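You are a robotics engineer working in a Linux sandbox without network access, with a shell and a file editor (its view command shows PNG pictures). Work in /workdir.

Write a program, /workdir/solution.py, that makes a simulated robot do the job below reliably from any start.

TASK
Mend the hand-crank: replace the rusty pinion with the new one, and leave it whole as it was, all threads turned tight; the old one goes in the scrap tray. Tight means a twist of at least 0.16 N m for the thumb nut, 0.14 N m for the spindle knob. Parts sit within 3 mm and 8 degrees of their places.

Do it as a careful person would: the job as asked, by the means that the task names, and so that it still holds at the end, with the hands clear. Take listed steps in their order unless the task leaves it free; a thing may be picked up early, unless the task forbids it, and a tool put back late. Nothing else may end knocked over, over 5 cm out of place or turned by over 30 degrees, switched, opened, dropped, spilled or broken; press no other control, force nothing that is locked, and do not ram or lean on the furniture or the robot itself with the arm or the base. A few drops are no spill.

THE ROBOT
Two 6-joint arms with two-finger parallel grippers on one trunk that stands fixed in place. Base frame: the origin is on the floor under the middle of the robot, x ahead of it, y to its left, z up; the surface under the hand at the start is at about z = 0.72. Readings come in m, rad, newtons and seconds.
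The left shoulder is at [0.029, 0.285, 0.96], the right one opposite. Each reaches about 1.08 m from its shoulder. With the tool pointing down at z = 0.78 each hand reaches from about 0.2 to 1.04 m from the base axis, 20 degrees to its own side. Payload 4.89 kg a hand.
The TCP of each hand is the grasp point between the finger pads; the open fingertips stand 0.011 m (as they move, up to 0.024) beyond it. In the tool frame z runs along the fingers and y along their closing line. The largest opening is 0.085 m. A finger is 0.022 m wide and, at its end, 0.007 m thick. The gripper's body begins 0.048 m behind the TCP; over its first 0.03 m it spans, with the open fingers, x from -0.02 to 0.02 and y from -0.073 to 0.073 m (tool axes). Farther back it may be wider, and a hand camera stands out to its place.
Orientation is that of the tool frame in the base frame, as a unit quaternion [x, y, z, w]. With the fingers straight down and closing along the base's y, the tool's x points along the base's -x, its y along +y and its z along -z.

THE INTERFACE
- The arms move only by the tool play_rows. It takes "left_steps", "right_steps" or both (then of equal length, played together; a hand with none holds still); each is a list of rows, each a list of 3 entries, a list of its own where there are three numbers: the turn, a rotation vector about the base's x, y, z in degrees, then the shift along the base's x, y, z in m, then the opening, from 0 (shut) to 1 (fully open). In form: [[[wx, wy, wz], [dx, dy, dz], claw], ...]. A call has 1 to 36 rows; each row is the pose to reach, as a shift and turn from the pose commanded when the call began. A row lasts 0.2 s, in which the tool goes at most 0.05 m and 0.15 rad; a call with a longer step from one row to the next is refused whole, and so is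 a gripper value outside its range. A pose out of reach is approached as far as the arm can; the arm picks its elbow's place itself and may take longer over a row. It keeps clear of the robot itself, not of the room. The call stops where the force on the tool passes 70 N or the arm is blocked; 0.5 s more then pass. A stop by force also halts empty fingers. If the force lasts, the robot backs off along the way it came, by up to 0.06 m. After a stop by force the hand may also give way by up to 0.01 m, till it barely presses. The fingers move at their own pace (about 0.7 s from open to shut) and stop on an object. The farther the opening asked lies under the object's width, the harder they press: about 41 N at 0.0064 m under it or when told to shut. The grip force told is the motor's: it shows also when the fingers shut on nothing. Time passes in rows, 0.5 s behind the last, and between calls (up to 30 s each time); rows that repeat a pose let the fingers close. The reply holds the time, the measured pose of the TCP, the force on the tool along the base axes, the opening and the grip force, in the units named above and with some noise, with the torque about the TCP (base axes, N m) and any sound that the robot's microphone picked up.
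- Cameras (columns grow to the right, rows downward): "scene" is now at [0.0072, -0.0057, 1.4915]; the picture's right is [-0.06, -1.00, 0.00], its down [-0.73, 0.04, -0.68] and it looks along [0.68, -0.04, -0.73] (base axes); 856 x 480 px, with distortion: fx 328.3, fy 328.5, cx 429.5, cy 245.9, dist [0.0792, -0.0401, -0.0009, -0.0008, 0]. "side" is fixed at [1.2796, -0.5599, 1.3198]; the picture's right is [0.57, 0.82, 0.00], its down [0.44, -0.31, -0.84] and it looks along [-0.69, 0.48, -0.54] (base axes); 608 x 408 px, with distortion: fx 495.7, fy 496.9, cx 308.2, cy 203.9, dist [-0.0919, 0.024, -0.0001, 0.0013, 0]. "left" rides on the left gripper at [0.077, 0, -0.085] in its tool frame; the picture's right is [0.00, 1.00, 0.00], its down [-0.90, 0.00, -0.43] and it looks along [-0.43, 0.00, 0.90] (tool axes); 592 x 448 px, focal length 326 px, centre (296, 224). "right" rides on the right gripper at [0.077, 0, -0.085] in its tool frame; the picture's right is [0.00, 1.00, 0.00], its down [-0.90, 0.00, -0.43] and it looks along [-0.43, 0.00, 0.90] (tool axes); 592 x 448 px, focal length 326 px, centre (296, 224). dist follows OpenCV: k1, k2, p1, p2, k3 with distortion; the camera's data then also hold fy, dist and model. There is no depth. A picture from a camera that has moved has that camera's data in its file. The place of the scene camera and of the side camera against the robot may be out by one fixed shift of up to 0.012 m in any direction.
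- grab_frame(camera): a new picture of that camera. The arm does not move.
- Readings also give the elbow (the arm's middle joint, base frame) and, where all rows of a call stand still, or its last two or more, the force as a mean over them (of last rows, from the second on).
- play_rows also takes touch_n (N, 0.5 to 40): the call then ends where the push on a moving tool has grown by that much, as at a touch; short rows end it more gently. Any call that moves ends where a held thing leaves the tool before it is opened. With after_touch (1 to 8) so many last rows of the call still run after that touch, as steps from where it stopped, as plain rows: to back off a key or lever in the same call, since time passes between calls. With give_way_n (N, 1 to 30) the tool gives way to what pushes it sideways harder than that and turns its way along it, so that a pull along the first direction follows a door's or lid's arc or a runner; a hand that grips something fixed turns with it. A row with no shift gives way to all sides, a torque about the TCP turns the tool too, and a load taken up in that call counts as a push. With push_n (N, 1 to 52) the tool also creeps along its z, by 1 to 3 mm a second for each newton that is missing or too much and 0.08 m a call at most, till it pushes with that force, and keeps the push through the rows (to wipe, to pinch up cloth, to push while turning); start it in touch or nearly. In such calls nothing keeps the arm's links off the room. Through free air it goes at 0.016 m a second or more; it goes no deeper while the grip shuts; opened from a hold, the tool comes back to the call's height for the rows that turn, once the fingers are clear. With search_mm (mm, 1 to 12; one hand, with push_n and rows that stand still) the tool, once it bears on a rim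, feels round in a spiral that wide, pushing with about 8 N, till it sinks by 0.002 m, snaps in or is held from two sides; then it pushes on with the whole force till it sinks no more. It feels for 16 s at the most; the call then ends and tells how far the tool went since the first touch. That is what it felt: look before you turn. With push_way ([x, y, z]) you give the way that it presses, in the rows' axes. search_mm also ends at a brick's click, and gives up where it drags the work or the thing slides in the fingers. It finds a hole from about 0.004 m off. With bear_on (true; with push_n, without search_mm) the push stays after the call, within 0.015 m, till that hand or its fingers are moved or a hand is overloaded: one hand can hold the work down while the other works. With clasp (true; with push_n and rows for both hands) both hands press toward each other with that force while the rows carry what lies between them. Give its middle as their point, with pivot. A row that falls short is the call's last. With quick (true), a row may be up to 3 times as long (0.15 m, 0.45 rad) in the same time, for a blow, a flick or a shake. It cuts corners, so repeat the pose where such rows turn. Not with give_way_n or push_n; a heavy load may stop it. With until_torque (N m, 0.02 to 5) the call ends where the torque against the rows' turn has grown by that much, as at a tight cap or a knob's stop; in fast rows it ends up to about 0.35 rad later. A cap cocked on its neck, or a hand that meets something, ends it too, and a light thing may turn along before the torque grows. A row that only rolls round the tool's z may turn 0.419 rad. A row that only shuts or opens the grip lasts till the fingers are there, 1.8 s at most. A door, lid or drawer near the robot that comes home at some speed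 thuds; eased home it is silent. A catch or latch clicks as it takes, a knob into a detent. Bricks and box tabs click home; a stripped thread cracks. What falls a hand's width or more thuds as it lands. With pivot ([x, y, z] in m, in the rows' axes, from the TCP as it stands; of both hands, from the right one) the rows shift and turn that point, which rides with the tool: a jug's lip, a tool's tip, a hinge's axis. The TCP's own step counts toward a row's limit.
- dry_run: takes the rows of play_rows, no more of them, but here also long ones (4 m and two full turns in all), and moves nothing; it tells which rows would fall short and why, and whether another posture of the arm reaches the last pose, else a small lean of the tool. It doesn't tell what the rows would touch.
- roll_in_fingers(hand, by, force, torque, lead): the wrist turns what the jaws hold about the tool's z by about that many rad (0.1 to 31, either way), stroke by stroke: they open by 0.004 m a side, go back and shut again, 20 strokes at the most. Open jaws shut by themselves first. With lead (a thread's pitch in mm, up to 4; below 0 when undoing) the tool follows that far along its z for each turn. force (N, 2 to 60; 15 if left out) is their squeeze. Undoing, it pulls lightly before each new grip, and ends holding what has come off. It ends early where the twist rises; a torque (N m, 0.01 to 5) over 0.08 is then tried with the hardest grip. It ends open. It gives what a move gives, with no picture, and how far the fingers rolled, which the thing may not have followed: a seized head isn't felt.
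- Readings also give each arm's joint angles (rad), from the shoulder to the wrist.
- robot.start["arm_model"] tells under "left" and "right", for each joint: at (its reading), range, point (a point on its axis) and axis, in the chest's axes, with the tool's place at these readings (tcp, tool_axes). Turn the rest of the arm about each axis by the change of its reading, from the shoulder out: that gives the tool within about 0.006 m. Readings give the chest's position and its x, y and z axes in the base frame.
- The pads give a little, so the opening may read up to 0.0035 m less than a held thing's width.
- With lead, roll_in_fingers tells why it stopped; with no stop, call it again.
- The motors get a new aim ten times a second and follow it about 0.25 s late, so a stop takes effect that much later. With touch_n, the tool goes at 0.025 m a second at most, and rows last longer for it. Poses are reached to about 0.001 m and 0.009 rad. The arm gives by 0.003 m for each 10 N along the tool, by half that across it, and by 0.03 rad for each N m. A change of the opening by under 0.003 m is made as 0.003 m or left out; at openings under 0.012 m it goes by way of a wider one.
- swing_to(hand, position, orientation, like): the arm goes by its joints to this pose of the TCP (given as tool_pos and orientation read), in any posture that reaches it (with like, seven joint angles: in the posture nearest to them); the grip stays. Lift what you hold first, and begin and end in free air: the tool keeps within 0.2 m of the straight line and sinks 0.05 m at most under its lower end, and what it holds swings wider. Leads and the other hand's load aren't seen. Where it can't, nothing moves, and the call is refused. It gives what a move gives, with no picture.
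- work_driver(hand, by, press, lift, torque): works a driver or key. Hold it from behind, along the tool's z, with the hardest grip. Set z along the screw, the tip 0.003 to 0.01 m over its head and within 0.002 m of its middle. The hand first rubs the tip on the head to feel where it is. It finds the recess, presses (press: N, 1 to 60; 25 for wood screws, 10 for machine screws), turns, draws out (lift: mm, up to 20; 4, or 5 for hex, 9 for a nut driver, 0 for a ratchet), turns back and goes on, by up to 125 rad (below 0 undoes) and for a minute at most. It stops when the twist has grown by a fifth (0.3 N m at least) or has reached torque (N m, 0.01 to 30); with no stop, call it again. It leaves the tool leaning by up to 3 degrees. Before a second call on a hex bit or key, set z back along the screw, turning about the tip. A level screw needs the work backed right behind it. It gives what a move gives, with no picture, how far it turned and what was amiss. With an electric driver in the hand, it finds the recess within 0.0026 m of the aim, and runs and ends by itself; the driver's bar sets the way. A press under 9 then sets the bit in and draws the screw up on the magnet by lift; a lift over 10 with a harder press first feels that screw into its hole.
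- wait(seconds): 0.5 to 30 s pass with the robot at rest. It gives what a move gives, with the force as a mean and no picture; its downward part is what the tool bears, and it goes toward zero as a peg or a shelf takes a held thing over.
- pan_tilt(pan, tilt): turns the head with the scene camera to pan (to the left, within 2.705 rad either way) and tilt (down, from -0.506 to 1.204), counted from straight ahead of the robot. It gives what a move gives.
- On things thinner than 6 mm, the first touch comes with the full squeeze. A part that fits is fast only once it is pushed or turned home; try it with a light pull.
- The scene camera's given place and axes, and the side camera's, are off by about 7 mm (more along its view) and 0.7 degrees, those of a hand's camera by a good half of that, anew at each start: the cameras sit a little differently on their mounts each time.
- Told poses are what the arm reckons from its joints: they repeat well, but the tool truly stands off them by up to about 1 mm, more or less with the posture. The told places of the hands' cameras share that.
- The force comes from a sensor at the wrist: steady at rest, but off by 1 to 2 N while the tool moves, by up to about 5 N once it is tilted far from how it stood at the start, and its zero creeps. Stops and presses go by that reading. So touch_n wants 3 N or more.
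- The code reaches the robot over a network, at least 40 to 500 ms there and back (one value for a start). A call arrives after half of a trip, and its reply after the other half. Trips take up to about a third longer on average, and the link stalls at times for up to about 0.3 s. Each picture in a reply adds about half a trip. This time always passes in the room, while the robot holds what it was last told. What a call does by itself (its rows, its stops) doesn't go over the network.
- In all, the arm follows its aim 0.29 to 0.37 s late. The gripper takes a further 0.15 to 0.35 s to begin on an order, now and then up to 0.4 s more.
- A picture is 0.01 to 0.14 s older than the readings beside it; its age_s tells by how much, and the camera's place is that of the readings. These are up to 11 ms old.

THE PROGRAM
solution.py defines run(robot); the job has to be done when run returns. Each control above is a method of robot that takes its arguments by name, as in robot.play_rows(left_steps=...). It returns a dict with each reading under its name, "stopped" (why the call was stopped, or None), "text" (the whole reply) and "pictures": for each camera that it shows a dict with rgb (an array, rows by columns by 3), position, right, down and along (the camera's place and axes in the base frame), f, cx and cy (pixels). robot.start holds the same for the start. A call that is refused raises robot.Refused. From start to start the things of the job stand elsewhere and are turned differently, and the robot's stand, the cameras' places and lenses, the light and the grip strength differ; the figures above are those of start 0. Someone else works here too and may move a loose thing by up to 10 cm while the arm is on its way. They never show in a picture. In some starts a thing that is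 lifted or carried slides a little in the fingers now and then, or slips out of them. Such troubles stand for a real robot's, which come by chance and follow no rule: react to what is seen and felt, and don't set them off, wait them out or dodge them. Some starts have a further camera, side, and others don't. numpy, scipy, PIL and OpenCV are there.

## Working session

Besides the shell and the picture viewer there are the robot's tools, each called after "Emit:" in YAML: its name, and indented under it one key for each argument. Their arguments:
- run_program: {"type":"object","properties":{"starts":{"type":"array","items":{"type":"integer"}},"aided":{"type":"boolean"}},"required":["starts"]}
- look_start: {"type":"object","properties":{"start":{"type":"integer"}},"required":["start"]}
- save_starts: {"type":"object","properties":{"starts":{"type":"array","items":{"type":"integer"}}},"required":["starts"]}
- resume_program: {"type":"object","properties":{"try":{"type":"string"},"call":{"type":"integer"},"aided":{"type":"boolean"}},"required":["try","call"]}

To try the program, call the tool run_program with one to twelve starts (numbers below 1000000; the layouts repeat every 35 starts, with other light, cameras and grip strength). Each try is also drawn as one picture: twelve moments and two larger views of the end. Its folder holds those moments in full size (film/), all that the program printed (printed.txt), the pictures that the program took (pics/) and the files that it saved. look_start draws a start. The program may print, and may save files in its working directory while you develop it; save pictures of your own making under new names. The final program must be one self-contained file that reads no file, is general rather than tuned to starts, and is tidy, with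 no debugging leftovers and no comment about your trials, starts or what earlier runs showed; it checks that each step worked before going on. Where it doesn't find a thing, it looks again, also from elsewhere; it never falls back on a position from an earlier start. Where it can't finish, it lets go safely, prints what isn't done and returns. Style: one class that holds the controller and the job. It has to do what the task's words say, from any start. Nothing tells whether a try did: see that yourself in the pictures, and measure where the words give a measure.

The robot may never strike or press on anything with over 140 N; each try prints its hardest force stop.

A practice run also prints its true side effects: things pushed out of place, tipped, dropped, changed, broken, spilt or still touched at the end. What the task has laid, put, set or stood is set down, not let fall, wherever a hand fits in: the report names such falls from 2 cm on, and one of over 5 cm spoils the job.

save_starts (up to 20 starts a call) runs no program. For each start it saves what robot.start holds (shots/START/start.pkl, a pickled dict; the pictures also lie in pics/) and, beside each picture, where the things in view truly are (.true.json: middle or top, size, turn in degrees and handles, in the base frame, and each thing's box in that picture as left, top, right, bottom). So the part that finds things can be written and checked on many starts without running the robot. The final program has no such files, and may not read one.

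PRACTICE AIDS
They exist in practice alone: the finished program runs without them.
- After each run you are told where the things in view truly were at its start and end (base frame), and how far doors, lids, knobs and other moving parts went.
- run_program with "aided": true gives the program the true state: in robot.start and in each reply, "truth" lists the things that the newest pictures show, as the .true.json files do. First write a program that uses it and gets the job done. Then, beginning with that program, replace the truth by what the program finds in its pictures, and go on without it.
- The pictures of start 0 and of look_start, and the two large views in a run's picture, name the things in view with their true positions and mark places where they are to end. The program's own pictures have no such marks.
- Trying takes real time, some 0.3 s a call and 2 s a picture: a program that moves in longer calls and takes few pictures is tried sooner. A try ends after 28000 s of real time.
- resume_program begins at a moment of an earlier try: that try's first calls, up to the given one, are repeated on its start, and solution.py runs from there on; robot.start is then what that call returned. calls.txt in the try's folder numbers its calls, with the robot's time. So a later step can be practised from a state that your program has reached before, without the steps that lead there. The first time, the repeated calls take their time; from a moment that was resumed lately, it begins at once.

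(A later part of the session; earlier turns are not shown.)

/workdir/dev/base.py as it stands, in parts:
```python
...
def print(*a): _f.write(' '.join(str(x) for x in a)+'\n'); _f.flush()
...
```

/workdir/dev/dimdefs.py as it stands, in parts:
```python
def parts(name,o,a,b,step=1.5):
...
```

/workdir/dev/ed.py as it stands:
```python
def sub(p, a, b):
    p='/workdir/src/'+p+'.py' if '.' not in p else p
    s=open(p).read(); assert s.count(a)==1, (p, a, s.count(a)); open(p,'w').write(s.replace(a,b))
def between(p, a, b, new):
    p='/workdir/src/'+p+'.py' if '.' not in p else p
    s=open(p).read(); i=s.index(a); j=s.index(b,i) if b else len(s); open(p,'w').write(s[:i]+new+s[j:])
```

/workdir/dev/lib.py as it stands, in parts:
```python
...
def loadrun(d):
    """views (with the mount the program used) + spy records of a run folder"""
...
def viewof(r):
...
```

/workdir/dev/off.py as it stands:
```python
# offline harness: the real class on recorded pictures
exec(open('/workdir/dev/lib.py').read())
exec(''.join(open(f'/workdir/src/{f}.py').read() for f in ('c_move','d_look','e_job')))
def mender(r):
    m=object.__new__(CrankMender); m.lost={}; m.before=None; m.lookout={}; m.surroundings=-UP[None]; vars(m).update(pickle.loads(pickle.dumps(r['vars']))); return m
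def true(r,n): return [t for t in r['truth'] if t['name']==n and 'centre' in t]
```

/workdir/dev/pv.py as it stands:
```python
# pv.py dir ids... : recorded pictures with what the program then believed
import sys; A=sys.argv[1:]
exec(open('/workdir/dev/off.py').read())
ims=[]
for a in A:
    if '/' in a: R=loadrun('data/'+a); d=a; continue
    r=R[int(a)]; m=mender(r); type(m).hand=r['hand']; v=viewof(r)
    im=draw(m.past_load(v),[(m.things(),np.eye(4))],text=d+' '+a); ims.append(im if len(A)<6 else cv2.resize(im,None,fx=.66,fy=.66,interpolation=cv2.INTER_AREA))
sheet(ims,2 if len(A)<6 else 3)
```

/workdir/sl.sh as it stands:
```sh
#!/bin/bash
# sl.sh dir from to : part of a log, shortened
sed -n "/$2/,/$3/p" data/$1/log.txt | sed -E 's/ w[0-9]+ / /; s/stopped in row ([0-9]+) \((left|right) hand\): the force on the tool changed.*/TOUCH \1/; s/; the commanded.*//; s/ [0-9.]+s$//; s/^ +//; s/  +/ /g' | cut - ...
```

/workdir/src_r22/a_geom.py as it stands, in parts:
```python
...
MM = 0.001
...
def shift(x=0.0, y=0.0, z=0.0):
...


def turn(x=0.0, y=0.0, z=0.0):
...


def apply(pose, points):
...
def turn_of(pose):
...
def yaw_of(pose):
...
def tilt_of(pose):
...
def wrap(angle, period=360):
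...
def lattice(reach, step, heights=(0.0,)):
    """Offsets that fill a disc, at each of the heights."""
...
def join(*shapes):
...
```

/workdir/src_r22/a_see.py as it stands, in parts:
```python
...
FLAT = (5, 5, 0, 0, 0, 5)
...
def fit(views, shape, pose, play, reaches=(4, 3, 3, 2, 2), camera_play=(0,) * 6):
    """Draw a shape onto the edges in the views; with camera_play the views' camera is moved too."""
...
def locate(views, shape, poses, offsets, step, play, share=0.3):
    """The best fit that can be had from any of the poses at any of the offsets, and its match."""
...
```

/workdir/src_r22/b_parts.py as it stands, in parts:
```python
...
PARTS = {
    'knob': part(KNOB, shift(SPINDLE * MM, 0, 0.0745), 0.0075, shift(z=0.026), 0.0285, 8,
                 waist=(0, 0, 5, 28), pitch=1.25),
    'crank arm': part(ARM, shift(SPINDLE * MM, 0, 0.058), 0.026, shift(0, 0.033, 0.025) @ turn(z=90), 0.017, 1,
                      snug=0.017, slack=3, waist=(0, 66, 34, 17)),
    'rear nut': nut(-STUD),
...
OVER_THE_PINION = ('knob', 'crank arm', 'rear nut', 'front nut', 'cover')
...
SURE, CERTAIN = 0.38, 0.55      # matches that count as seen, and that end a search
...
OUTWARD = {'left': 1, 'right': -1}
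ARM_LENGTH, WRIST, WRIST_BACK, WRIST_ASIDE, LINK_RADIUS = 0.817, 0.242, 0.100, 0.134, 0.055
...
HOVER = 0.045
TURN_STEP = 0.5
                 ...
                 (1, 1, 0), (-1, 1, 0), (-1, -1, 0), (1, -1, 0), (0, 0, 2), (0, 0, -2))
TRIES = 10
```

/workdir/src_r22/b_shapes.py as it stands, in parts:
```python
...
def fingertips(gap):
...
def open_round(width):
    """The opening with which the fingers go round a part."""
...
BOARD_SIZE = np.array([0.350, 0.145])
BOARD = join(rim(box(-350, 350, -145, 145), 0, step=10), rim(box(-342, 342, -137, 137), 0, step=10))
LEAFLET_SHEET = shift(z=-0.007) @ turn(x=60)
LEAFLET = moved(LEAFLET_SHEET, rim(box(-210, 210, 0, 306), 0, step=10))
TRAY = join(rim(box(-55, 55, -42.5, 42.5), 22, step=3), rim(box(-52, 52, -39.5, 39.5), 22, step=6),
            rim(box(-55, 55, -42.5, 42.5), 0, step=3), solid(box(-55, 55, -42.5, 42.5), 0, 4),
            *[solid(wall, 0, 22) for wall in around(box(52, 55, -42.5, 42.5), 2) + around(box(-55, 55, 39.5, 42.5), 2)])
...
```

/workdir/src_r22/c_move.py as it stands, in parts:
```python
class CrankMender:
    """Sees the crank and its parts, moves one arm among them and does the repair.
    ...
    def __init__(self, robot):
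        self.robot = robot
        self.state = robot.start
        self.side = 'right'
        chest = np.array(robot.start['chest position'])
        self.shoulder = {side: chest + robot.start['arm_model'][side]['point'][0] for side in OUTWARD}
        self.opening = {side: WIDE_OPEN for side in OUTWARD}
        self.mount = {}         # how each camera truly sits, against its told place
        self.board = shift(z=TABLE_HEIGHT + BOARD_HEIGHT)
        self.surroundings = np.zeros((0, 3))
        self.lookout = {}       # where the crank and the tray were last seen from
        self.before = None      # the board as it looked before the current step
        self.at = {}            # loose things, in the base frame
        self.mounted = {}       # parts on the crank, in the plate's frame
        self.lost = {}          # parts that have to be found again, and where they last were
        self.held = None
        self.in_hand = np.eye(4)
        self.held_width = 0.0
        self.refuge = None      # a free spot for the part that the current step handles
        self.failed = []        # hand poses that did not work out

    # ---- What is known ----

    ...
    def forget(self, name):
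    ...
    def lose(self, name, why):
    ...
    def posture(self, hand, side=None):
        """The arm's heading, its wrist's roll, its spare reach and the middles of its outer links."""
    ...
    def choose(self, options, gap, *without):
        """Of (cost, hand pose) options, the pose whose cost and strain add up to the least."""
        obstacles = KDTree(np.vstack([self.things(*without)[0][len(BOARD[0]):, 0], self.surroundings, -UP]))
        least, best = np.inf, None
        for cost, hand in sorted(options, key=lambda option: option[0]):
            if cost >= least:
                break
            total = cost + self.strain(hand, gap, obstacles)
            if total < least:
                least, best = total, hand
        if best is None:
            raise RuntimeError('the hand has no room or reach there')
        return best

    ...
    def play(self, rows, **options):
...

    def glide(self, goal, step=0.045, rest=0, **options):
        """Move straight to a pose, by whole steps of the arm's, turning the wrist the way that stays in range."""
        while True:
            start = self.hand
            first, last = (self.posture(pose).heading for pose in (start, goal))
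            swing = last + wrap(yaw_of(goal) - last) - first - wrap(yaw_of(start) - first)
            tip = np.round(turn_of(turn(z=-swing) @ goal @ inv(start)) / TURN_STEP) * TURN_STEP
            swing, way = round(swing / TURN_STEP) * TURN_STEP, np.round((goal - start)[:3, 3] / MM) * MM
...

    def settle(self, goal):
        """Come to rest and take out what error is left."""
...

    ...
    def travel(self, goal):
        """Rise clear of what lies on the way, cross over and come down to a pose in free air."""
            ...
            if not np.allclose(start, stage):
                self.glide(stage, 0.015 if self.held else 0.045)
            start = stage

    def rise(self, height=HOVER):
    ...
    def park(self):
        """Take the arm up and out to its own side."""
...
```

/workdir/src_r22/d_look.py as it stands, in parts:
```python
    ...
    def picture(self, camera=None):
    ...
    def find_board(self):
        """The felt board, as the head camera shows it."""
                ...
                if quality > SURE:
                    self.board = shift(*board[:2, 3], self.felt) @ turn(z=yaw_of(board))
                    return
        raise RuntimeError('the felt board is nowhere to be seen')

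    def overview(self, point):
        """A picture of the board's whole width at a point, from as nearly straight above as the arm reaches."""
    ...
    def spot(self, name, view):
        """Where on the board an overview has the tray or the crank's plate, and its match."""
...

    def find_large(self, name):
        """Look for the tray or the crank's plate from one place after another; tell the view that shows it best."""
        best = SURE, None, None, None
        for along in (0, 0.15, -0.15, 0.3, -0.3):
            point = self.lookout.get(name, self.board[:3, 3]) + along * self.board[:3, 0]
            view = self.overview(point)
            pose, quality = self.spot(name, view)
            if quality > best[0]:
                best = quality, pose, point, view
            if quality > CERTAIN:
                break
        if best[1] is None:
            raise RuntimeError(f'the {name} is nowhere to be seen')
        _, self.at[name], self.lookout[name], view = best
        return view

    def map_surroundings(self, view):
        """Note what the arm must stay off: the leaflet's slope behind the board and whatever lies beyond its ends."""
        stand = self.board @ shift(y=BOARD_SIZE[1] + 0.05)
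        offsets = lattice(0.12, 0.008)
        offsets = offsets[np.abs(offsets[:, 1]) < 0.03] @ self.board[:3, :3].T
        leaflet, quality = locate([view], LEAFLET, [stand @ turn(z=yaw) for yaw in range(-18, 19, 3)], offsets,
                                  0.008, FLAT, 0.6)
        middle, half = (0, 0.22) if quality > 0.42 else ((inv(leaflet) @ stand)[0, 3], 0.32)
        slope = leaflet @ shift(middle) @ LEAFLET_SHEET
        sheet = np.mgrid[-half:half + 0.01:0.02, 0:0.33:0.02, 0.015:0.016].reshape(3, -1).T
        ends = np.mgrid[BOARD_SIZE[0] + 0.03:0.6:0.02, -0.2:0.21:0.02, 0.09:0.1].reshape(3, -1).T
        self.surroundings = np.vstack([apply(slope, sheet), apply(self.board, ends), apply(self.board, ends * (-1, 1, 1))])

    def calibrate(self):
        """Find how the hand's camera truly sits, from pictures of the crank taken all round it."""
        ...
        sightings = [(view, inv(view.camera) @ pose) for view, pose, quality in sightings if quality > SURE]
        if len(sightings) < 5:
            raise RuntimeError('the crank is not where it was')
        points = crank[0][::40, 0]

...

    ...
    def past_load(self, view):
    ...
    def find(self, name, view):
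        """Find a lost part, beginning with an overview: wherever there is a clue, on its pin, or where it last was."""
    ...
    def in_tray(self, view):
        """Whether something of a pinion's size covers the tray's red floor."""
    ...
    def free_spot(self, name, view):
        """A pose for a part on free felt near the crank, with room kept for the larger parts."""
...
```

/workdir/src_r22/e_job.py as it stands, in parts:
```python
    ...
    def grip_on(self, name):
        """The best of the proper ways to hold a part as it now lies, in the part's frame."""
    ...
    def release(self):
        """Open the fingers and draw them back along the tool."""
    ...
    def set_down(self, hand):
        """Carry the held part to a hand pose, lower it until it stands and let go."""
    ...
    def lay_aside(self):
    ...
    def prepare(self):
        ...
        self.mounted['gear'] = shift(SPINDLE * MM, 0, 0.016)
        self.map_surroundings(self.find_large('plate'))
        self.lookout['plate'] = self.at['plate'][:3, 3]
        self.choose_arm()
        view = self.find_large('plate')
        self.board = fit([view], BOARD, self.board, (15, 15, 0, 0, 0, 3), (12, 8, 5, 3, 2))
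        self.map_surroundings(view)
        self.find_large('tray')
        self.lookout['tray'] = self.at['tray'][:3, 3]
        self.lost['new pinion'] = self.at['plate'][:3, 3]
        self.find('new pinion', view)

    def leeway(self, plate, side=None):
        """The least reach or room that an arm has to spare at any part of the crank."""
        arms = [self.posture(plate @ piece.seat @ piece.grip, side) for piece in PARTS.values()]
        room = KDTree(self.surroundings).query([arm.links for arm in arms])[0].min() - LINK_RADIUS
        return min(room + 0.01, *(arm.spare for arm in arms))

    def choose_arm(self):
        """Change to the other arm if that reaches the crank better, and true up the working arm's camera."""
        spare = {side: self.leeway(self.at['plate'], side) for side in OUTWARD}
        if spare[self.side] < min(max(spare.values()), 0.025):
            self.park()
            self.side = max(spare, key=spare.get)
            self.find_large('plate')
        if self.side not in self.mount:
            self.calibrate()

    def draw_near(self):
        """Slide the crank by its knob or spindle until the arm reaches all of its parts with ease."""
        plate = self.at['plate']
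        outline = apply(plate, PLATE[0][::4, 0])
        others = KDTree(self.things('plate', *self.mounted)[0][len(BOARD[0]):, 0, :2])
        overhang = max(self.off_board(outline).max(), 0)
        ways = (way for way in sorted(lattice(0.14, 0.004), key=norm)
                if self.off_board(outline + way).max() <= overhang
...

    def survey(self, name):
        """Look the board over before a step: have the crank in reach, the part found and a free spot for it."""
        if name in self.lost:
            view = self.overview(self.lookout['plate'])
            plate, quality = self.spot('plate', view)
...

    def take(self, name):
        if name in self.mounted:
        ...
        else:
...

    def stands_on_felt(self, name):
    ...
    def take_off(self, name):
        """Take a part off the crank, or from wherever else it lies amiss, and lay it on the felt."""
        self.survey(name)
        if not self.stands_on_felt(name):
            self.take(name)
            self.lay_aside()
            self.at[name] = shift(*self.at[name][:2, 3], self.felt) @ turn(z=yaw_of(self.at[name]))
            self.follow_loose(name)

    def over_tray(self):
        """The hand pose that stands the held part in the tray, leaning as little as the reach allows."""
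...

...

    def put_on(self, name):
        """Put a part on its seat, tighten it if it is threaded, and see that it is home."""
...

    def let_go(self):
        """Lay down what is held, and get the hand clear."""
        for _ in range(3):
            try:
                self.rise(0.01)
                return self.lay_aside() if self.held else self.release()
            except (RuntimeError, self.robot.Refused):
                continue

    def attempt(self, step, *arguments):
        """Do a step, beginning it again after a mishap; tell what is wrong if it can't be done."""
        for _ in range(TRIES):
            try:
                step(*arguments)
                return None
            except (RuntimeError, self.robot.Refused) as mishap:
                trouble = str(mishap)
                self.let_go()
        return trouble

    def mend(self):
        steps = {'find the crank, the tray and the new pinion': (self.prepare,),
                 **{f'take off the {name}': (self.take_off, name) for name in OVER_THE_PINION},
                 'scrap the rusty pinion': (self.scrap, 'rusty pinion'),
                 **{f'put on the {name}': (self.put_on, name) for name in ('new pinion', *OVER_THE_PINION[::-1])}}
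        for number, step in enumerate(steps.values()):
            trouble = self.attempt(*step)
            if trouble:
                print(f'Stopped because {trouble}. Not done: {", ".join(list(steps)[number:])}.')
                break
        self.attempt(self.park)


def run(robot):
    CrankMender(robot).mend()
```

```bash
cd /workdir && ./sl.sh r22/45 "STEP scrap" "t960" 150 | head -44 | tail -30; ./sl.sh r22/45 "t1037" "zzz" 170 | head -30
```

```text
locate spot plate (852.0 181.4 727.2 y-22.8 t0.0) q=0.52 d 
t929 travel<overview (708.9 83.8 1057.0 y94.8 t0.3) F[1.0, -0.8, 0.4] g85.3/0 
PIC 33 overview 
locate spot plate (852.4 180.5 727.2 y-22.9 t0.0) q=0.54 d 
t933 travel<overview (956.7 104.9 1019.0 y94.8 t28.2) F[1.8, -1.6, 0.1] g85.3/0 
PIC 34 overview 
locate spot plate (851.7 181.4 727.2 y-22.6 t0.0) q=0.57 d 
TROUBLE the hand has no room or reach there
t937 rise<let_go (957.4 104.8 1028.3 y94.8 t28.3) F[1.0, -1.1, -0.4] g85.3/0 
t938 set_gap<release (957.4 104.9 1028.4 y94.8 t28.3) F[1.3, -1.3, -0.2] g85.3/0 
t940 release<let_go (936.4 103.2 1068.7 y94.8 t28.3) F[0.9, -0.8, -0.4] g85.3/0 
t941 set_gap<release (936.5 103.2 1068.7 y94.8 t28.3) F[0.4, -1.1, -0.4] g85.3/0 
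t942 travel<overview (927.1 101.7 1029.3 y94.6 t23.8) F[1.1, -1.3, 0.2] g85.3/0 
PIC 35 overview 
locate spot TRAY (1062.9 108.9 727.2 y5.1 t0.0) q=0.82 d 
t945 travel<overview (957.5 104.6 1019.5 y94.8 t27.7) F[1.4, -1.0, -0.1] g85.3/0 
PIC 36 overview 
locate spot plate (851.3 181.6 727.2 y-22.7 t0.0) q=0.54 d 
t949 travel<overview (957.6 104.8 1019.2 y94.8 t27.9) F[0.7, -1.1, -0.2] g85.3/0 
PIC 37 overview 
locate spot plate (851.4 181.7 727.2 y-22.6 t0.0) q=0.55 d 
TROUBLE the hand has no room or reach there
t953 rise<let_go (957.6 104.8 1028.3 y94.8 t27.9) F[1.3, -1.0, -0.6] g85.3/0 
t954 set_gap<release (957.5 104.8 1028.8 y94.8 t27.9) F[1.5, -1.4, -0.6] g85.3/0 
t956 release<let_go (936.5 102.4 1068.7 y94.8 t27.9) F[1.4, -1.1, -0.9] g85.3/0 
t957 set_gap<release (936.6 102.4 1068.7 y94.8 t27.9) F[1.1, -1.1, -1.0] g85.3/0 
t958 travel<overview (926.7 102.1 1029.1 y94.9 t24.4) F[1.5, -1.5, -0.2] g85.3/0 
PIC 38 overview 
locate spot TRAY (1062.1 108.9 727.2 y4.9 t0.0) q=0.85 d 
t960 travel<overview (957.2 104.6 1019.1 y94.8 t27.4) F[0.4, -1.6, 0.3] g85.3/0 
```

```bash
cd /workdir && ./sl.sh r22/58 "t1138" "t1360" 130 | grep -E "locate|TROUBLE|PIC|feel" | head -30; python3 dev/pv.py r22/58 $(grep -B3 "not where it was" data/r22/58/log.txt | grep PIC | awk '{print $2-1, $2, $2+2, $2+3}')
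```

```text
TROUBLE the hand has no room or reach there
t1147 feel<set_down (766.1 -159.0 764.6 y-95.3 t0.2) F[-0.1, -0.2, 0.6] g16.3/37 TOUCH 18
PIC 48 overview new pinion[-0.1 -1.4 -1.1] dy3 tilt24; rusty pinion[ 1.8 -0.9 -1. ] dy4 tilt0
locate spot TRAY (1012.3 15.4 727.6 y-18.3 t0.0) q=0.78 d 
PIC 49 overview new pinion[-0.1 -1.4 -1.1] dy3 tilt24; rusty pinion[ 1.8 -0.9 -1. ] dy4 tilt0
locate spot plate (789.1 0.2 727.6 y5.7 t0.0) q=0.68 d 
PIC 50 follow_loose new pinion[-0.1 -1.4 -1.1] dy3 tilt24; rusty pinion[ 1.8 -0.9 -1. ] dy4 tilt0
locate follow_loose PINION (765.9 -159.1 727.5 y152.0 t0.1) q=0.34 d (-0.6 -0.4 0.0 y3.5 t0.0)
TROUBLE the rusty pinion is not where it was
PIC 51 overview new pinion[-0.1 -1.4 -1.1] dy3 tilt24; LOST rusty pinion [0.767, -0.16, 0.738] tilt0
locate spot TRAY (830.6 -3.0 727.6 y-84.1 t0.0) q=0.37 d 
PIC 52 overview new pinion[-0.1 -1.4 -1.1] dy3 tilt24; LOST rusty pinion [0.767, -0.16, 0.738] tilt0
locate spot TRAY (831.5 -2.8 727.6 y-85.3 t0.0) q=0.34 d 
PIC 53 overview new pinion[-0.1 -1.4 -1.1] dy3 tilt24; LOST rusty pinion [0.767, -0.16, 0.738] tilt0
locate spot TRAY (1012.9 15.5 727.6 y-18.9 t0.0) q=0.77 d 
PIC 54 overview new pinion[-0.1 -1.4 -1.1] dy3 tilt24; LOST rusty pinion [0.767, -0.16, 0.738] tilt0
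locate spot plate (789.1 0.3 727.6 y5.7 t0.0) q=0.69 d 
PIC 55 look_round new pinion[-0.1 -1.4 -1.1] dy3 tilt24; LOST rusty pinion [0.767, -0.16, 0.738] tilt0
PIC 56 look_round new pinion[-0.1 -1.4 -1.1] dy3 tilt24; LOST rusty pinion [0.767, -0.16, 0.738] tilt0
PIC 57 look_round new pinion[-0.1 -1.4 -1.1] dy3 tilt24; LOST rusty pinion [0.767, -0.16, 0.738] tilt0
PIC 58 look_round new pinion[-0.1 -1.4 -1.1] dy3 tilt24; LOST rusty pinion [0.767, -0.16, 0.738] tilt0
PIC 59 look_round new pinion[-0.1 -1.4 -1.1] dy3 tilt24; LOST rusty pinion [0.767, -0.16, 0.738] tilt0
PIC 60 look_round new pinion[-0.1 -1.4 -1.1] dy3 tilt24; LOST rusty pinion [0.767, -0.16, 0.738] tilt0
PIC 61 look_round new pinion[-0.1 -1.4 -1.1] dy3 tilt24
PIC 62 look_round new pinion[-0.1 -1.4 -1.1] dy3 tilt24; LOST rusty pinion [0.767, -0.16, 0.738] tilt0
PIC 63 look_round new pinion[-0.1 -1.4 -1.1] dy3 tilt24; LOST rusty pinion [0.767, -0.16, 0.738] tilt0
PIC 64 overview new pinion[-0.1 -1.4 -1.1] dy3 tilt24; LOST rusty pinion [0.767, -0.16, 0.738] tilt0
PIC 65 look_round new pinion[-0.1 -1.4 -1.1] dy3 tilt24
PIC 66 look_round new pinion[-0.1 -1.4 -1.1] dy3 tilt24
PIC 67 look_round new pinion[-0.1 -1.4 -1.1] dy3 tilt24
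```

View /workdir/m0.png

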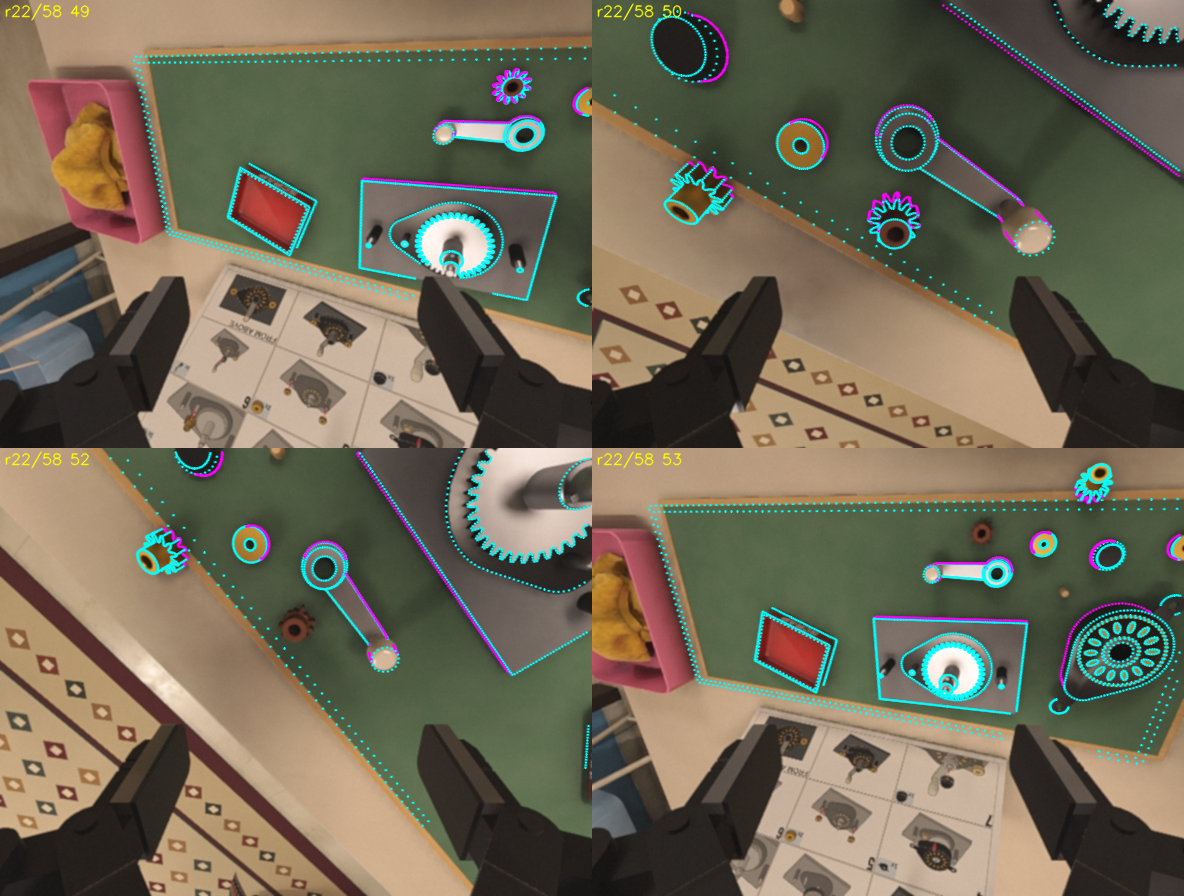

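```bash
cd /workdir && python3 - <<'EOF'
exec(open('dev/ed.py').read())
between('c_move',"    def glide(self, goal","    def settle",'''    def rows_to(self, goal, step):
        """The straight way to a pose, in whole steps of the arm's, bent where it would lead out of reach.

        The wrist turns the way that stays in its range. Of a long turn only the first part is told."""
        start = self.hand
        first, last = self.posture(start), self.posture(goal)
        swing = (last.heading + wrap(yaw_of(goal) - last.heading)) - (first.heading + wrap(yaw_of(start) - first.heading))
        tip = np.round(turn_of(goal @ turn(z=-swing) @ inv(start)) / TURN_STEP) * TURN_STEP
        swing, way = round(swing / TURN_STEP) * TURN_STEP, np.round((goal - start)[:3, 3] / MM) * MM
        count = int(max(norm(way) / step, (abs(swing) + norm(tip)) / 8)) + 1
        shares = np.arange(1, count + 1) / count
        rows = []
        for share in shares[shares * abs(swing) < 160][:32]:
            pose = turn(*share * tip) @ start @ turn(z=share * swing)
            pose[:3, 3] = start[:3, 3] + share * way
            arm = self.posture(pose)
            wanting = max(min(first.spare, last.spare, 0.012) - 0.002 - arm.spare, 0) * (share < 1)
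            rows.append((turn_of(pose @ inv(start)), share * way - apply(turn(z=arm.heading), (wanting, 0, 0))))
        return rows, len(rows) == count

    def glide(self, goal, step=0.04, rest=0, **options):
        """Move straight to a pose; with options that may stop the move, tell whether they did."""
        for _ in range(5):
            rows, whole = self.rows_to(goal, step)
            stopped = self.play(rows + rows[-1:] * rest, **options)
            if stopped and not options:
                raise RuntimeError(f'the arm was stopped: {stopped}')
            if stopped or whole:
                return stopped
        raise RuntimeError('the arm does not get where it is sent')

''')
sub('c_move','''                self.glide(stage, 0.015 if self.held else 0.045)
''','''                self.glide(stage, 0.015 if self.held else 0.04)
            if norm((self.hand - stage)[:3, 3]) > 0.01:
                raise RuntimeError('the arm does not get where it is sent')
''')
sub('c_move',"raise RuntimeError('the hand has no room or reach there')","raise RuntimeError(CRAMPED)")
sub('b_parts',"TRIES = 10\n","TRIES = 10\nCRAMPED = 'the hand has no room or reach there'\n")
sub('c_move',"        self.failed = []        # hand poses that did not work out\n","        self.failed = []        # hand poses that did not work out\n        self.trouble = None     # what went wrong in the current step\n")
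between('d_look',"    def find_large(self, name):","    def map_surroundings",'''    def find_large(self, name):
        """Find the tray or the crank's plate, looking from other places if need be; tell its overview."""
        for along in (0, 0.15, -0.15, 0.3, -0.3):
            point = self.lookout.get(name, self.board[:3, 3]) + along * self.board[:3, 0]
            view = self.overview(point)
            pose, quality = self.spot(name, view)
            if quality > SURE and norm(pose[:3, 3] - point) > 0.02:
                point = pose[:3, 3]
                view = self.overview(point)
                pose, quality = self.spot(name, view)
            if quality > (SURE if name == 'plate' and 'cover' not in self.mounted else CERTAIN):
                self.at[name], self.lookout[name] = pose, point
                return view
        raise RuntimeError(f'the {name} is nowhere to be seen')

''')
sub('d_look','''        if len(sightings) < 5:
            raise RuntimeError('the crank is not where it was')''','''        if len(sightings) < 5:
            raise RuntimeError(CRAMPED if len(views) < 5 else 'the crank is not where it was')''')
between('e_job',"        self.map_surroundings(self.find_large('plate'))","    def draw_near",'''        self.map_surroundings(self.find_large('plate'))
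        self.use_arm(self.better_arm())
        view = self.find_large('plate')
        self.board = fit([view], BOARD, self.board, (15, 15, 0, 0, 0, 3), (12, 8, 5, 3, 2))
        self.map_surroundings(view)
        self.map_surroundings(self.find_large('tray'))
        self.lost['new pinion'] = self.at['plate'][:3, 3]
        self.find('new pinion', view)
        self.bring_in_reach()

    def leeway(self, plate, side=None, names=PARTS):
        """The least reach or room that an arm has to spare at the crank's parts."""
        arms = [self.posture(plate @ PARTS[name].seat @ PARTS[name].grip, side) for name in names]
        room = KDTree(self.surroundings).query([arm.links for arm in arms])[0].min() - LINK_RADIUS
        return min(room + 0.01, *(arm.spare for arm in arms))

    def better_arm(self):
        return max(OUTWARD, key=lambda side: (min(self.leeway(self.at['plate'], side), 0.025), side == self.side))

    def use_arm(self, side):
        """Go on with one arm, its camera trued up and the other arm out of the way."""
        if side != self.side:
            self.park()
            self.side = side
        if side not in self.mount:
            self.find_large('plate')
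            self.calibrate()

    def bring_in_reach(self):
        self.use_arm(self.better_arm())
        if self.leeway(self.at['plate']) < 0.015:
            self.draw_near()

''')
between('e_job',"        if name in self.lost:\n            view = self.overview","    def take(self",'''        other, = set(OUTWARD) - {self.side}
        self.use_arm(other if self.trouble == CRAMPED else self.side)
        if name in self.lost:
            view = self.overview(self.lookout['plate'])
            plate, quality = self.spot('plate', view)
            if quality > SURE:
                self.at['plate'] = plate
            self.find(name, view)
        view = self.find_large('plate')
        if (name in self.mounted or self.stands_on_felt(name)) and self.leeway(self.at['plate'], names=[name]) < 0.012:
            self.bring_in_reach()
            view = self.find_large('plate')
        self.before, self.trouble = view, None
        self.refuge = self.free_spot(name, view)

''')
between('e_job',"    def over_tray(self):","    def put_on",'''    def over_tray(self, name, in_hand):
        """The hand pose that stands a part in the tray, leaning as little as the reach allows."""
        piece, tray = PARTS[name], self.at['tray']
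        load = np.vstack([fingertips(piece.width), apply(in_hand, piece.points)])
        heading, options = self.posture(tray).heading, []
        for tip in range(0, 56, 5):
            for aside, roll in product(range(-60, 61, 15) if tip else (0,), (0, 90, -90)):
                hand = turn(z=heading + aside) @ turn(y=-tip) @ turn(z=roll)
                hand = shift(*-apply(hand @ in_hand, piece.middle)[:2], -apply(hand, load)[:, 2].min()) @ hand
                cost = tip / 25 + abs(aside) / 200 + (tip > 20 and not roll)
                options += [(cost + np.hypot(x, y) * 20, shift(*apply(tray, (x, y, 0.004))) @ hand)
                            for x in np.linspace(-0.03, 0.03, 5) for y in (-0.017, 0, 0.017)]
        return self.choose(options, open_round(piece.width), name)

    def scrap(self, name):
        """Stand a part in the scrap tray, unless it is seen to be there."""
        if self.in_tray(self.find_large('tray')) and name not in self.mounted:
            return self.forget(name)
        self.survey(name)
        self.over_tray(name, inv(PARTS[name].grip))     # fails before the part is taken if this arm will not do
        self.take(name)
        for _ in range(3):
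            self.travel(shift(z=HOVER) @ self.over_tray(name, self.in_hand))
            tray = self.at['tray']
            poses = [tray @ turn(z=yaw) for yaw in range(-90, 90, 6)]
            pose, quality = locate([self.past_load(self.picture())], TRAY, poses, lattice(0.11, 0.004), 0.004, FLAT)
            if quality < SURE:
                raise RuntimeError('the tray is not where it was')
            self.at['tray'] = pose
            if norm((pose - tray)[:3, 3]) < 0.01:
                break
        self.set_down(self.over_tray(name, self.in_hand))
        if not self.in_tray(self.find_large('tray')):
            self.lose(name, 'is not in the tray')
        self.forget(name)

''')
sub('e_job','''            if not self.stands_on_felt(name):
                self.take_off(name)
''','''            if not self.stands_on_felt(name):
                self.take_off(name)
                self.survey(name)
''')
between('e_job',"    def let_go(self):","def run(robot)",'''    def let_go(self):
        """Lay down what is held, and get the hand clear."""
        for _ in range(3):
            try:
                if self.held:
                    self.rise(0.01)
                    self.lay_aside()
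                elif self.hand[2, 3] < self.felt + 0.13:
                    self.release()
                return
            except (RuntimeError, self.robot.Refused):
                continue

    def attempt(self, step, *arguments):
        """Do a step, beginning it again after a mishap; tell whether it could be done."""
        self.trouble = None
        for _ in range(TRIES):
            try:
                step(*arguments)
                return True
            except (RuntimeError, self.robot.Refused) as mishap:
                self.trouble = str(mishap)
                self.let_go()
        return False

    def mend(self):
        steps = {'find the crank, the tray and the new pinion': (self.prepare,),
                 **{f'take off the {name}': (self.take_off, name) for name in OVER_THE_PINION},
                 'scrap the rusty pinion': (self.scrap, 'rusty pinion'),
                 **{f'put on the {name}': (self.put_on, name) for name in ('new pinion', *OVER_THE_PINION[::-1])}}
        for number, step in enumerate(steps.values()):
            if not self.attempt(*step):
                print(f'Stopped because {self.trouble}. Not done: {", ".join(list(steps)[number:])}.')
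                break
        self.attempt(self.park)


''')
between('d_look',"    def map_surroundings(self, view):","    def calibrate",'''    def map_surroundings(self, view):
        """Note what the arm must stay off: the leaflet's slope behind the board and whatever lies beyond its ends."""
        stand = self.board @ shift(y=BOARD_SIZE[1] + 0.045)
        offsets = lattice(0.12, 0.008)
        offsets = offsets[np.abs(offsets[:, 1]) < 0.03] @ self.board[:3, :3].T
        leaflet, quality = locate([view], LEAFLET, [stand @ turn(z=yaw) for yaw in range(-12, 13, 3)], offsets,
                                  0.008, FLAT, 0.6)
        middle, half = (0, 0.22) if quality > 0.42 else ((inv(leaflet) @ stand)[0, 3], 0.32)
        slope = leaflet @ shift(middle) @ LEAFLET_SHEET
        sheet = np.mgrid[-half:half + 0.01:0.02, 0:0.33:0.02, 0.015:0.016].reshape(3, -1).T
        ends = np.mgrid[BOARD_SIZE[0] + 0.03:0.6:0.02, -0.2:0.21:0.02, 0.09:0.1].reshape(3, -1).T
        self.surroundings = np.vstack([apply(slope, sheet), apply(self.board, ends), apply(self.board, ends * (-1, 1, 1))])

''')
EOF
cat > /tmp/a.py <<'EOF'
exec(open('/workdir/dev/off.py').read())
for d in sorted(glob.glob('data/r22/*')):
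    R=loadrun(d); l=[t for x in R[:12] for t in true(x,'crank leaflet')]
    ks=[k for k,r in enumerate(R) if r['by']=='overview'][:3]; m=mender(R[ks[2]+1]); V=[viewof(R[k]) for k in [0]+ks]
    stand = m.board @ shift(y=BOARD_SIZE[1] + 0.045); offsets = lattice(0.12, 0.008); offsets = offsets[np.abs(offsets[:, 1]) < 0.03] @ m.board[:3, :3].T
    o=[]
    for vs in (V[:1],V[1:2],V[2:3],V[3:],V[2:]):
        p,q=locate(vs, LEAFLET, [stand @ turn(z=yaw) for yaw in range(-12, 13, 3)], offsets,0.008, (9,9,9,1,1,3) if vs[0] is V[0] else FLAT, 0.6)
        o.append('%.2f %4d %3d'%(q,*(apply(inv(p),l[0]['centre'])[:2]*1000-(0,96))))
    print(d[9:],' | '.join(o))
EOF
python3 /tmp/a.py
```

```text
39 0.70    9 -27 | 0.45  140   6 | 0.47  143   1 | 0.47  146  -3 | 0.46  146  -3
42 0.75  -16  -4 | 0.38 -141  -7 | 0.33 -145  -7 | 0.39 -143  -8 | 0.36 -145  -6
45 0.71   -5  -3 | 0.37 -142   4 | 0.31    3   6 | 0.21   -2   0 | 0.23    0   0
48 0.77   -8 -17 | 0.27  128 -31 | 0.12   -6 -13 | 0.30  136 -28 | 0.27  136 -25
53 0.76  -26  14 | 0.38  147  -9 | 0.46    0   0 | 0.40  141  -5 | 0.42    0   0
55 0.77  -15 -10 | 0.13   23   3 | 0.31 -147  -2 | 0.27 -147   2 | 0.29 -147  -1
57 0.71   -5  -1 | 0.36  139  -6 | 0.19   -6   0 | 0.39  140  -4 | 0.39  140  -3
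58 0.77   -5 -16 | 0.23  -44   7 | 0.62    2   1 | 0.57    0   2 | 0.52    0   2
59 0.77  -32  -6 | 0.45   -5  -4 | 0.18    5  -3 | 0.41    6  -1 | 0.30    6  -1
61 0.74   -3   3 | 0.47   -7   7 | 0.44    0   1 | 0.39    0  -4 | 0.41    0   0
62 0.77   -9   7 | 0.44 -145  -1 | 0.24    0   0 | 0.19    5  -4 | 0.21    0  -1
67 0.78    9 -13 | 0.60   -4   1 | 0.51    3  -2 | 0.56    0   2 | 0.49    1  -2
```

```bash
cd /workdir && cat > /tmp/a.py <<'EOF'
exec(open('/workdir/dev/off.py').read())
for d in sorted(glob.glob('data/r2[02]/*')):
    R=loadrun(d); l=[t for x in R[:12] for t in true(x,'crank leaflet')]
    k=[k for k,r in enumerate(R) if 'tray' in r['vars']['at']][0]; m=mender(R[k]); v=viewof(R[0]); b0=R[1]['vars']['board']
    b,q0=locate([v],BOARD,[b0],lattice(.02,.005),.005,(9,9,9,1,1,3))
    o=[]
    for B in (b,b0):
        p,q=locate([v], LEAFLET, [B@shift(y=.19)@ turn(z=yaw) for yaw in range(-12, 13, 3)], lattice(.15,.008),0.008, FLAT, 0.6)
        p=m.board@inv(B)@p; o.append('%.2f %4d %3d %2d'%(q,*(apply(inv(p),l[0]['centre'])[:2]*1000-(0,96)),wrap(l[0]['yaw']-yaw_of(p))))
    print(d[9:],' | '.join(o),end='  ||  ' )
EOF
python3 /tmp/a.py
```

```text
0 0.73   -1   1  0 | 0.74    9   3  0  ||  1 0.70  -32   1  0 | 0.65  -32   1  0  ||  11 0.79   -7   5  0 | 0.79   -8   5  0  ||  12 0.68    1  16  0 | 0.69    5  15  0  ||  15 0.74  -13  -1  0 | 0.74   -4   0  0  ||  17 0.73   -5   0  0 | 0.74  -11  -3  0  ||  2 0.72   19  -1  0 | 0.72   13   0  0  ||  29 0.75  -13  -4  0 | 0.74  -12  -4  0  ||  3 0.77  -16  -1  0 | 0.65  -14  -4  0  ||  4 0.78   10  -2  0 | 0.78    9   0  0  ||  5 0.66    0   8  0 | 0.69    1   8  0  ||  6 0.77   -8   4  0 | 0.77   -3   1  0  ||  39 0.61    4 -43  0 | 0.60    4 -45  0  ||  42 0.71  -12  -6  0 | 0.67  -11 -10  0  ||  45 0.70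  -13 -12  0 | 0.68   -3  -6  0  ||  48 0.74   -1 -36  0 | 0.76   -2 -29  0  ||  53 0.77  -13   6  0 | 0.66  -20   1  0  ||  55 0.77  -10  -6  0 | 0.76  -13  -6  0  ||  57 0.66   -4 -16  1 | 0.63   -3 -23  0  ||  58 0.73  -21  -7  0 | 0.64   11   2 -1  ||  59 0.73  -26  -7  1 | 0.71  -23  -4  0  ||  61 0.74    0  -2  0 | 0.74    0  -2  0  ||  62 0.76    0   5  0 | 0.76   -3   7  0  ||  67 0.64    2 -47  2 | 0.65    2 -46  1  ||  
```

```bash
cd /workdir && python3 - <<'EOF'
exec(open('dev/ed.py').read())
between('d_look',"    def map_surroundings(self, view):","    def calibrate",'''    def map_surroundings(self, view, doubt):
        """Note what the arm must stay off: the leaflet's slope behind the board and whatever lies beyond its ends."""
        poses = [self.board @ shift(*self.leaflet) @ turn(z=yaw) for yaw in range(-12, 13, 3)]
        leaflet = locate([view], LEAFLET, poses, lattice(doubt, 0.008), 0.008, FLAT, 0.6)[0]
        self.leaflet = (inv(self.board) @ leaflet)[:2, 3]
        sheet = np.mgrid[-0.23:0.24:0.02, 0:0.33:0.02, 0.015:0.016].reshape(3, -1).T
        ends = np.mgrid[BOARD_SIZE[0] + 0.03:0.6:0.02, -0.2:0.21:0.02, 0.09:0.1].reshape(3, -1).T
        self.surroundings = np.vstack([apply(leaflet @ LEAFLET_SHEET, sheet), apply(self.board, ends),
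                                       apply(self.board @ turn(z=180), ends)])

''')
sub('d_look',"""@ turn(z=yaw_of(board))
                    return
""","""@ turn(z=yaw_of(board))
                    return self.map_surroundings(view, 0.15)
""")
sub('c_move',"        self.surroundings = np.zeros((0, 3))\n","        self.leaflet = (0, BOARD_SIZE[1] + 0.045)\n        self.surroundings = np.zeros((0, 3))\n")
sub('e_job',"        self.map_surroundings(self.find_large('plate'))\n","        self.map_surroundings(self.find_large('plate'), 0.05)\n")
sub('e_job',"        self.map_surroundings(view)\n        self.map_surroundings(self.find_large('tray'))\n","        self.map_surroundings(view, 0.03)\n        self.find_large('tray')\n")
sub('dev/off.py',"m.lookout={};","m.lookout={}; m.trouble=None; m.leaflet=(0,.19);")
EOF
cat > dev/t_geo.py <<'EOF'
# geometric feasibility in every layout, with the true places
exec(open('/workdir/dev/off.py').read())
LF={}
for d in glob.glob('data/r2*/*'):
    for x in pickle.load(open(d+'/shots.pkl','rb'))[:12]:
        for t in true(x,'crank leaflet'): LF[int(d.split('/')[-1])%35]=t
_l=locate
for s in range(35):
    d=pickle.load(open(f'shots/{s}/start.pkl','rb')); T=truth.load(s); locate=_l
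    R=SimpleNamespace(start=d,pan_tilt=lambda **k:d,wait=lambda **k:d,grab_frame=lambda **k:d); m=CrankMender(R); m.find_board()
    l=T.get('crank leaflet') or LF[s]; locate=lambda *a:(shift(*l['centre'][:2],.727)@turn(z=l['yaw'])@shift(y=-.0965),1); m.map_surroundings(None,.01)
    p=T['crank back plate']; m.at['plate']=shift(*p['centre'][:2],.727)@turn(z=p['yaw']); m.mounted={n:PARTS[n].seat for n in (*OVER_THE_PINION,'rusty pinion')}; m.mounted['gear']=shift(-.013,0,.016)
    t=T['scrap tray top']; m.at['tray']=shift(*t['top'][:2],.727)@turn(z=t['yaw'])
    m.side=m.better_arm(); o=[s,m.side[0],round(m.leeway(m.at['plate'])*1000)]
    if m.leeway(m.at['plate'])<.015:
        G=[]; m.travel=m.follow_crank=m.picture=m.reach_for=m.set_gap=m.release=lambda *a:0; m.glide=lambda g,*a,**k:G.append(g-m.hand)
        try: m.draw_near(); m.at['plate']=shift(*G[1][:3,3])@m.at['plate']; o.append('draw%d'%(norm(G[1][:3,3])*1000))
        except RuntimeError as e: o.append(str(e))
    for n in OVER_THE_PINION:
        try: m.grip_on(n)
        except RuntimeError: o.append('NO '+n)
        m.forget(n)
    n='rusty pinion'
    for m.side in sorted(OUTWARD,key=lambda k:k!=m.side):
        try: h=m.over_tray(n,inv(PARTS[n].grip)); o.append('%s t%d sp%d lee%d'%(m.side[0],tilt_of(h)+.5,m.posture(h).spare*1000,m.leeway(m.at['plate'],names=[n])*1000)); break
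        except RuntimeError: o.append('X')
    print(*o,end=' | ' if s%3<2 else '\n')
EOF
python3 dev/t_geo.py
```

```text
0 r 130 r t5 sp32 lee167 | 1 r 180 r t0 sp47 lee211 | 2 l 1 draw21 l t35 sp9 lee56
3 r 105 r t15 sp33 lee141 | 4 r 21 r t0 sp151 lee86 | 5 l 27 l t30 sp25 lee62
6 r 28 r t25 sp30 lee55 | 7 r 107 r t10 sp29 lee145 | 8 r 74 r t15 sp22 lee108
9 r 55 r t20 sp37 lee80 | 10 l 25 l t35 sp10 lee59 | 11 r 48 r t0 sp223 lee70
12 l 0 draw23 l t40 sp10 lee40 | 13 r 82 r t0 sp249 lee135 | 14 r 138 r t0 sp35 lee176
15 l 30 l t15 sp24 lee36 | 16 l 59 l t0 sp35 lee83 | 17 r 71 r t25 sp30 lee108
18 r 114 r t5 sp33 lee151 | 19 l 52 l t10 sp39 lee71 | 20 r 60 r t20 sp37 lee92
21 r 49 r t20 sp26 lee86 | 22 r 72 r t0 sp281 lee127 | 23 l 4 draw37 X r t35 sp12 lee54
24 r 25 r t30 sp30 lee61 | 25 r 51 r t25 sp26 lee85 | 26 r 122 r t0 sp280 lee185
27 l 12 draw11 l t35 sp18 lee59 | 28 r 57 r t10 sp42 lee94 | 29 r 145 r t0 sp96 lee161
30 r 106 r t15 sp25 lee136 | 31 r 41 r t20 sp19 lee68 | 32 l 68 l t0 sp40 lee87
33 r 176 r t0 sp36 lee200 | 34 r 81 r t10 sp32 lee118 | 
```

```bash
cd /workdir && sed -e 's/for s in range(35)/for s in (2,10,12,23,27)/' -e "s/^    print(\*o.*/    C=[]; m.choose=lambda op,g,*w:C.extend(op); m.over_tray(n,inv(PARTS[n].grip)); ob=KDTree(np.vstack([m.things(n)[0][len(BOARD[0]):,0],m.surroundings])); F=[(round(m.posture(h).spare*1000),round(tilt_of(h))) for c,h in C if m.strain(h,.0285,ob)<9]; print(s,len(F),sorted(F)[-4:])/" dev/t_geo.py > /tmp/a.py; python3 /tmp/a.py
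python3 dev/mkset.py data/set22.pkl data/r22/*; python3 dev/episodes.py data/r22/{39,67,48,61,45}
```

```text
2 29 [(20, 40), (25, 45), (26, 45), (29, 50)]
10 100 [(38, 45), (42, 40), (45, 45), (51, 45)]
12 75 [(38, 40), (39, 45), (45, 50), (47, 45)]
23 226 [(46, 45), (46, 45), (48, 45), (53, 50)]
27 144 [(47, 50), (49, 45), (53, 45), (55, 40)]
0 0
39 put_o new pinion #36(-236 -96 10)t0 #38(79 95 10)t0 #46(36 0 79)t0 #47(36 1 26)t0 | 37 has been stood up
39 put_o cover #48(150 130 13)t0 #57(0 1 101)t0 #58(1 1 30)t0 | 52 the plate is nowhere t
39 put_o rear nut #64(-129 -53 5)t0 #66(-167 27 5)t0 #83(99 107 5)t0 #90(-70 1 88)t1 | 65 is not between the fin, 82 has been stood up
67 put_o rear nut #68(-144 -65 6)t0 #71(-159 -28 6)t180 #79(135 -1 6)t180 #82(-69 -2 89)t180 | 70 has slipped out of the, 82 is no longer between t, 88 has been stood up
48 put_o front nut #49(-225 -28 6)t0 #52(-191 -25 6)t0 #53(-174 47 6)t0 #76(141 26 6)t0 | 51 has slipped out of the, 75 has been stood up
61 put_o rear nut #51(-1 114 6)t0 #52(58 89 6)t0 #60(-71 -1 90)t0 #61(-72 0 51)t0 | 52 is not where it was
45 scrap rusty pinion #30(34 -1 27)t0 | 34 the hand has no room o, 37 the hand has no room o, 40 the hand has no room o, 42 the hand has no room o
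```

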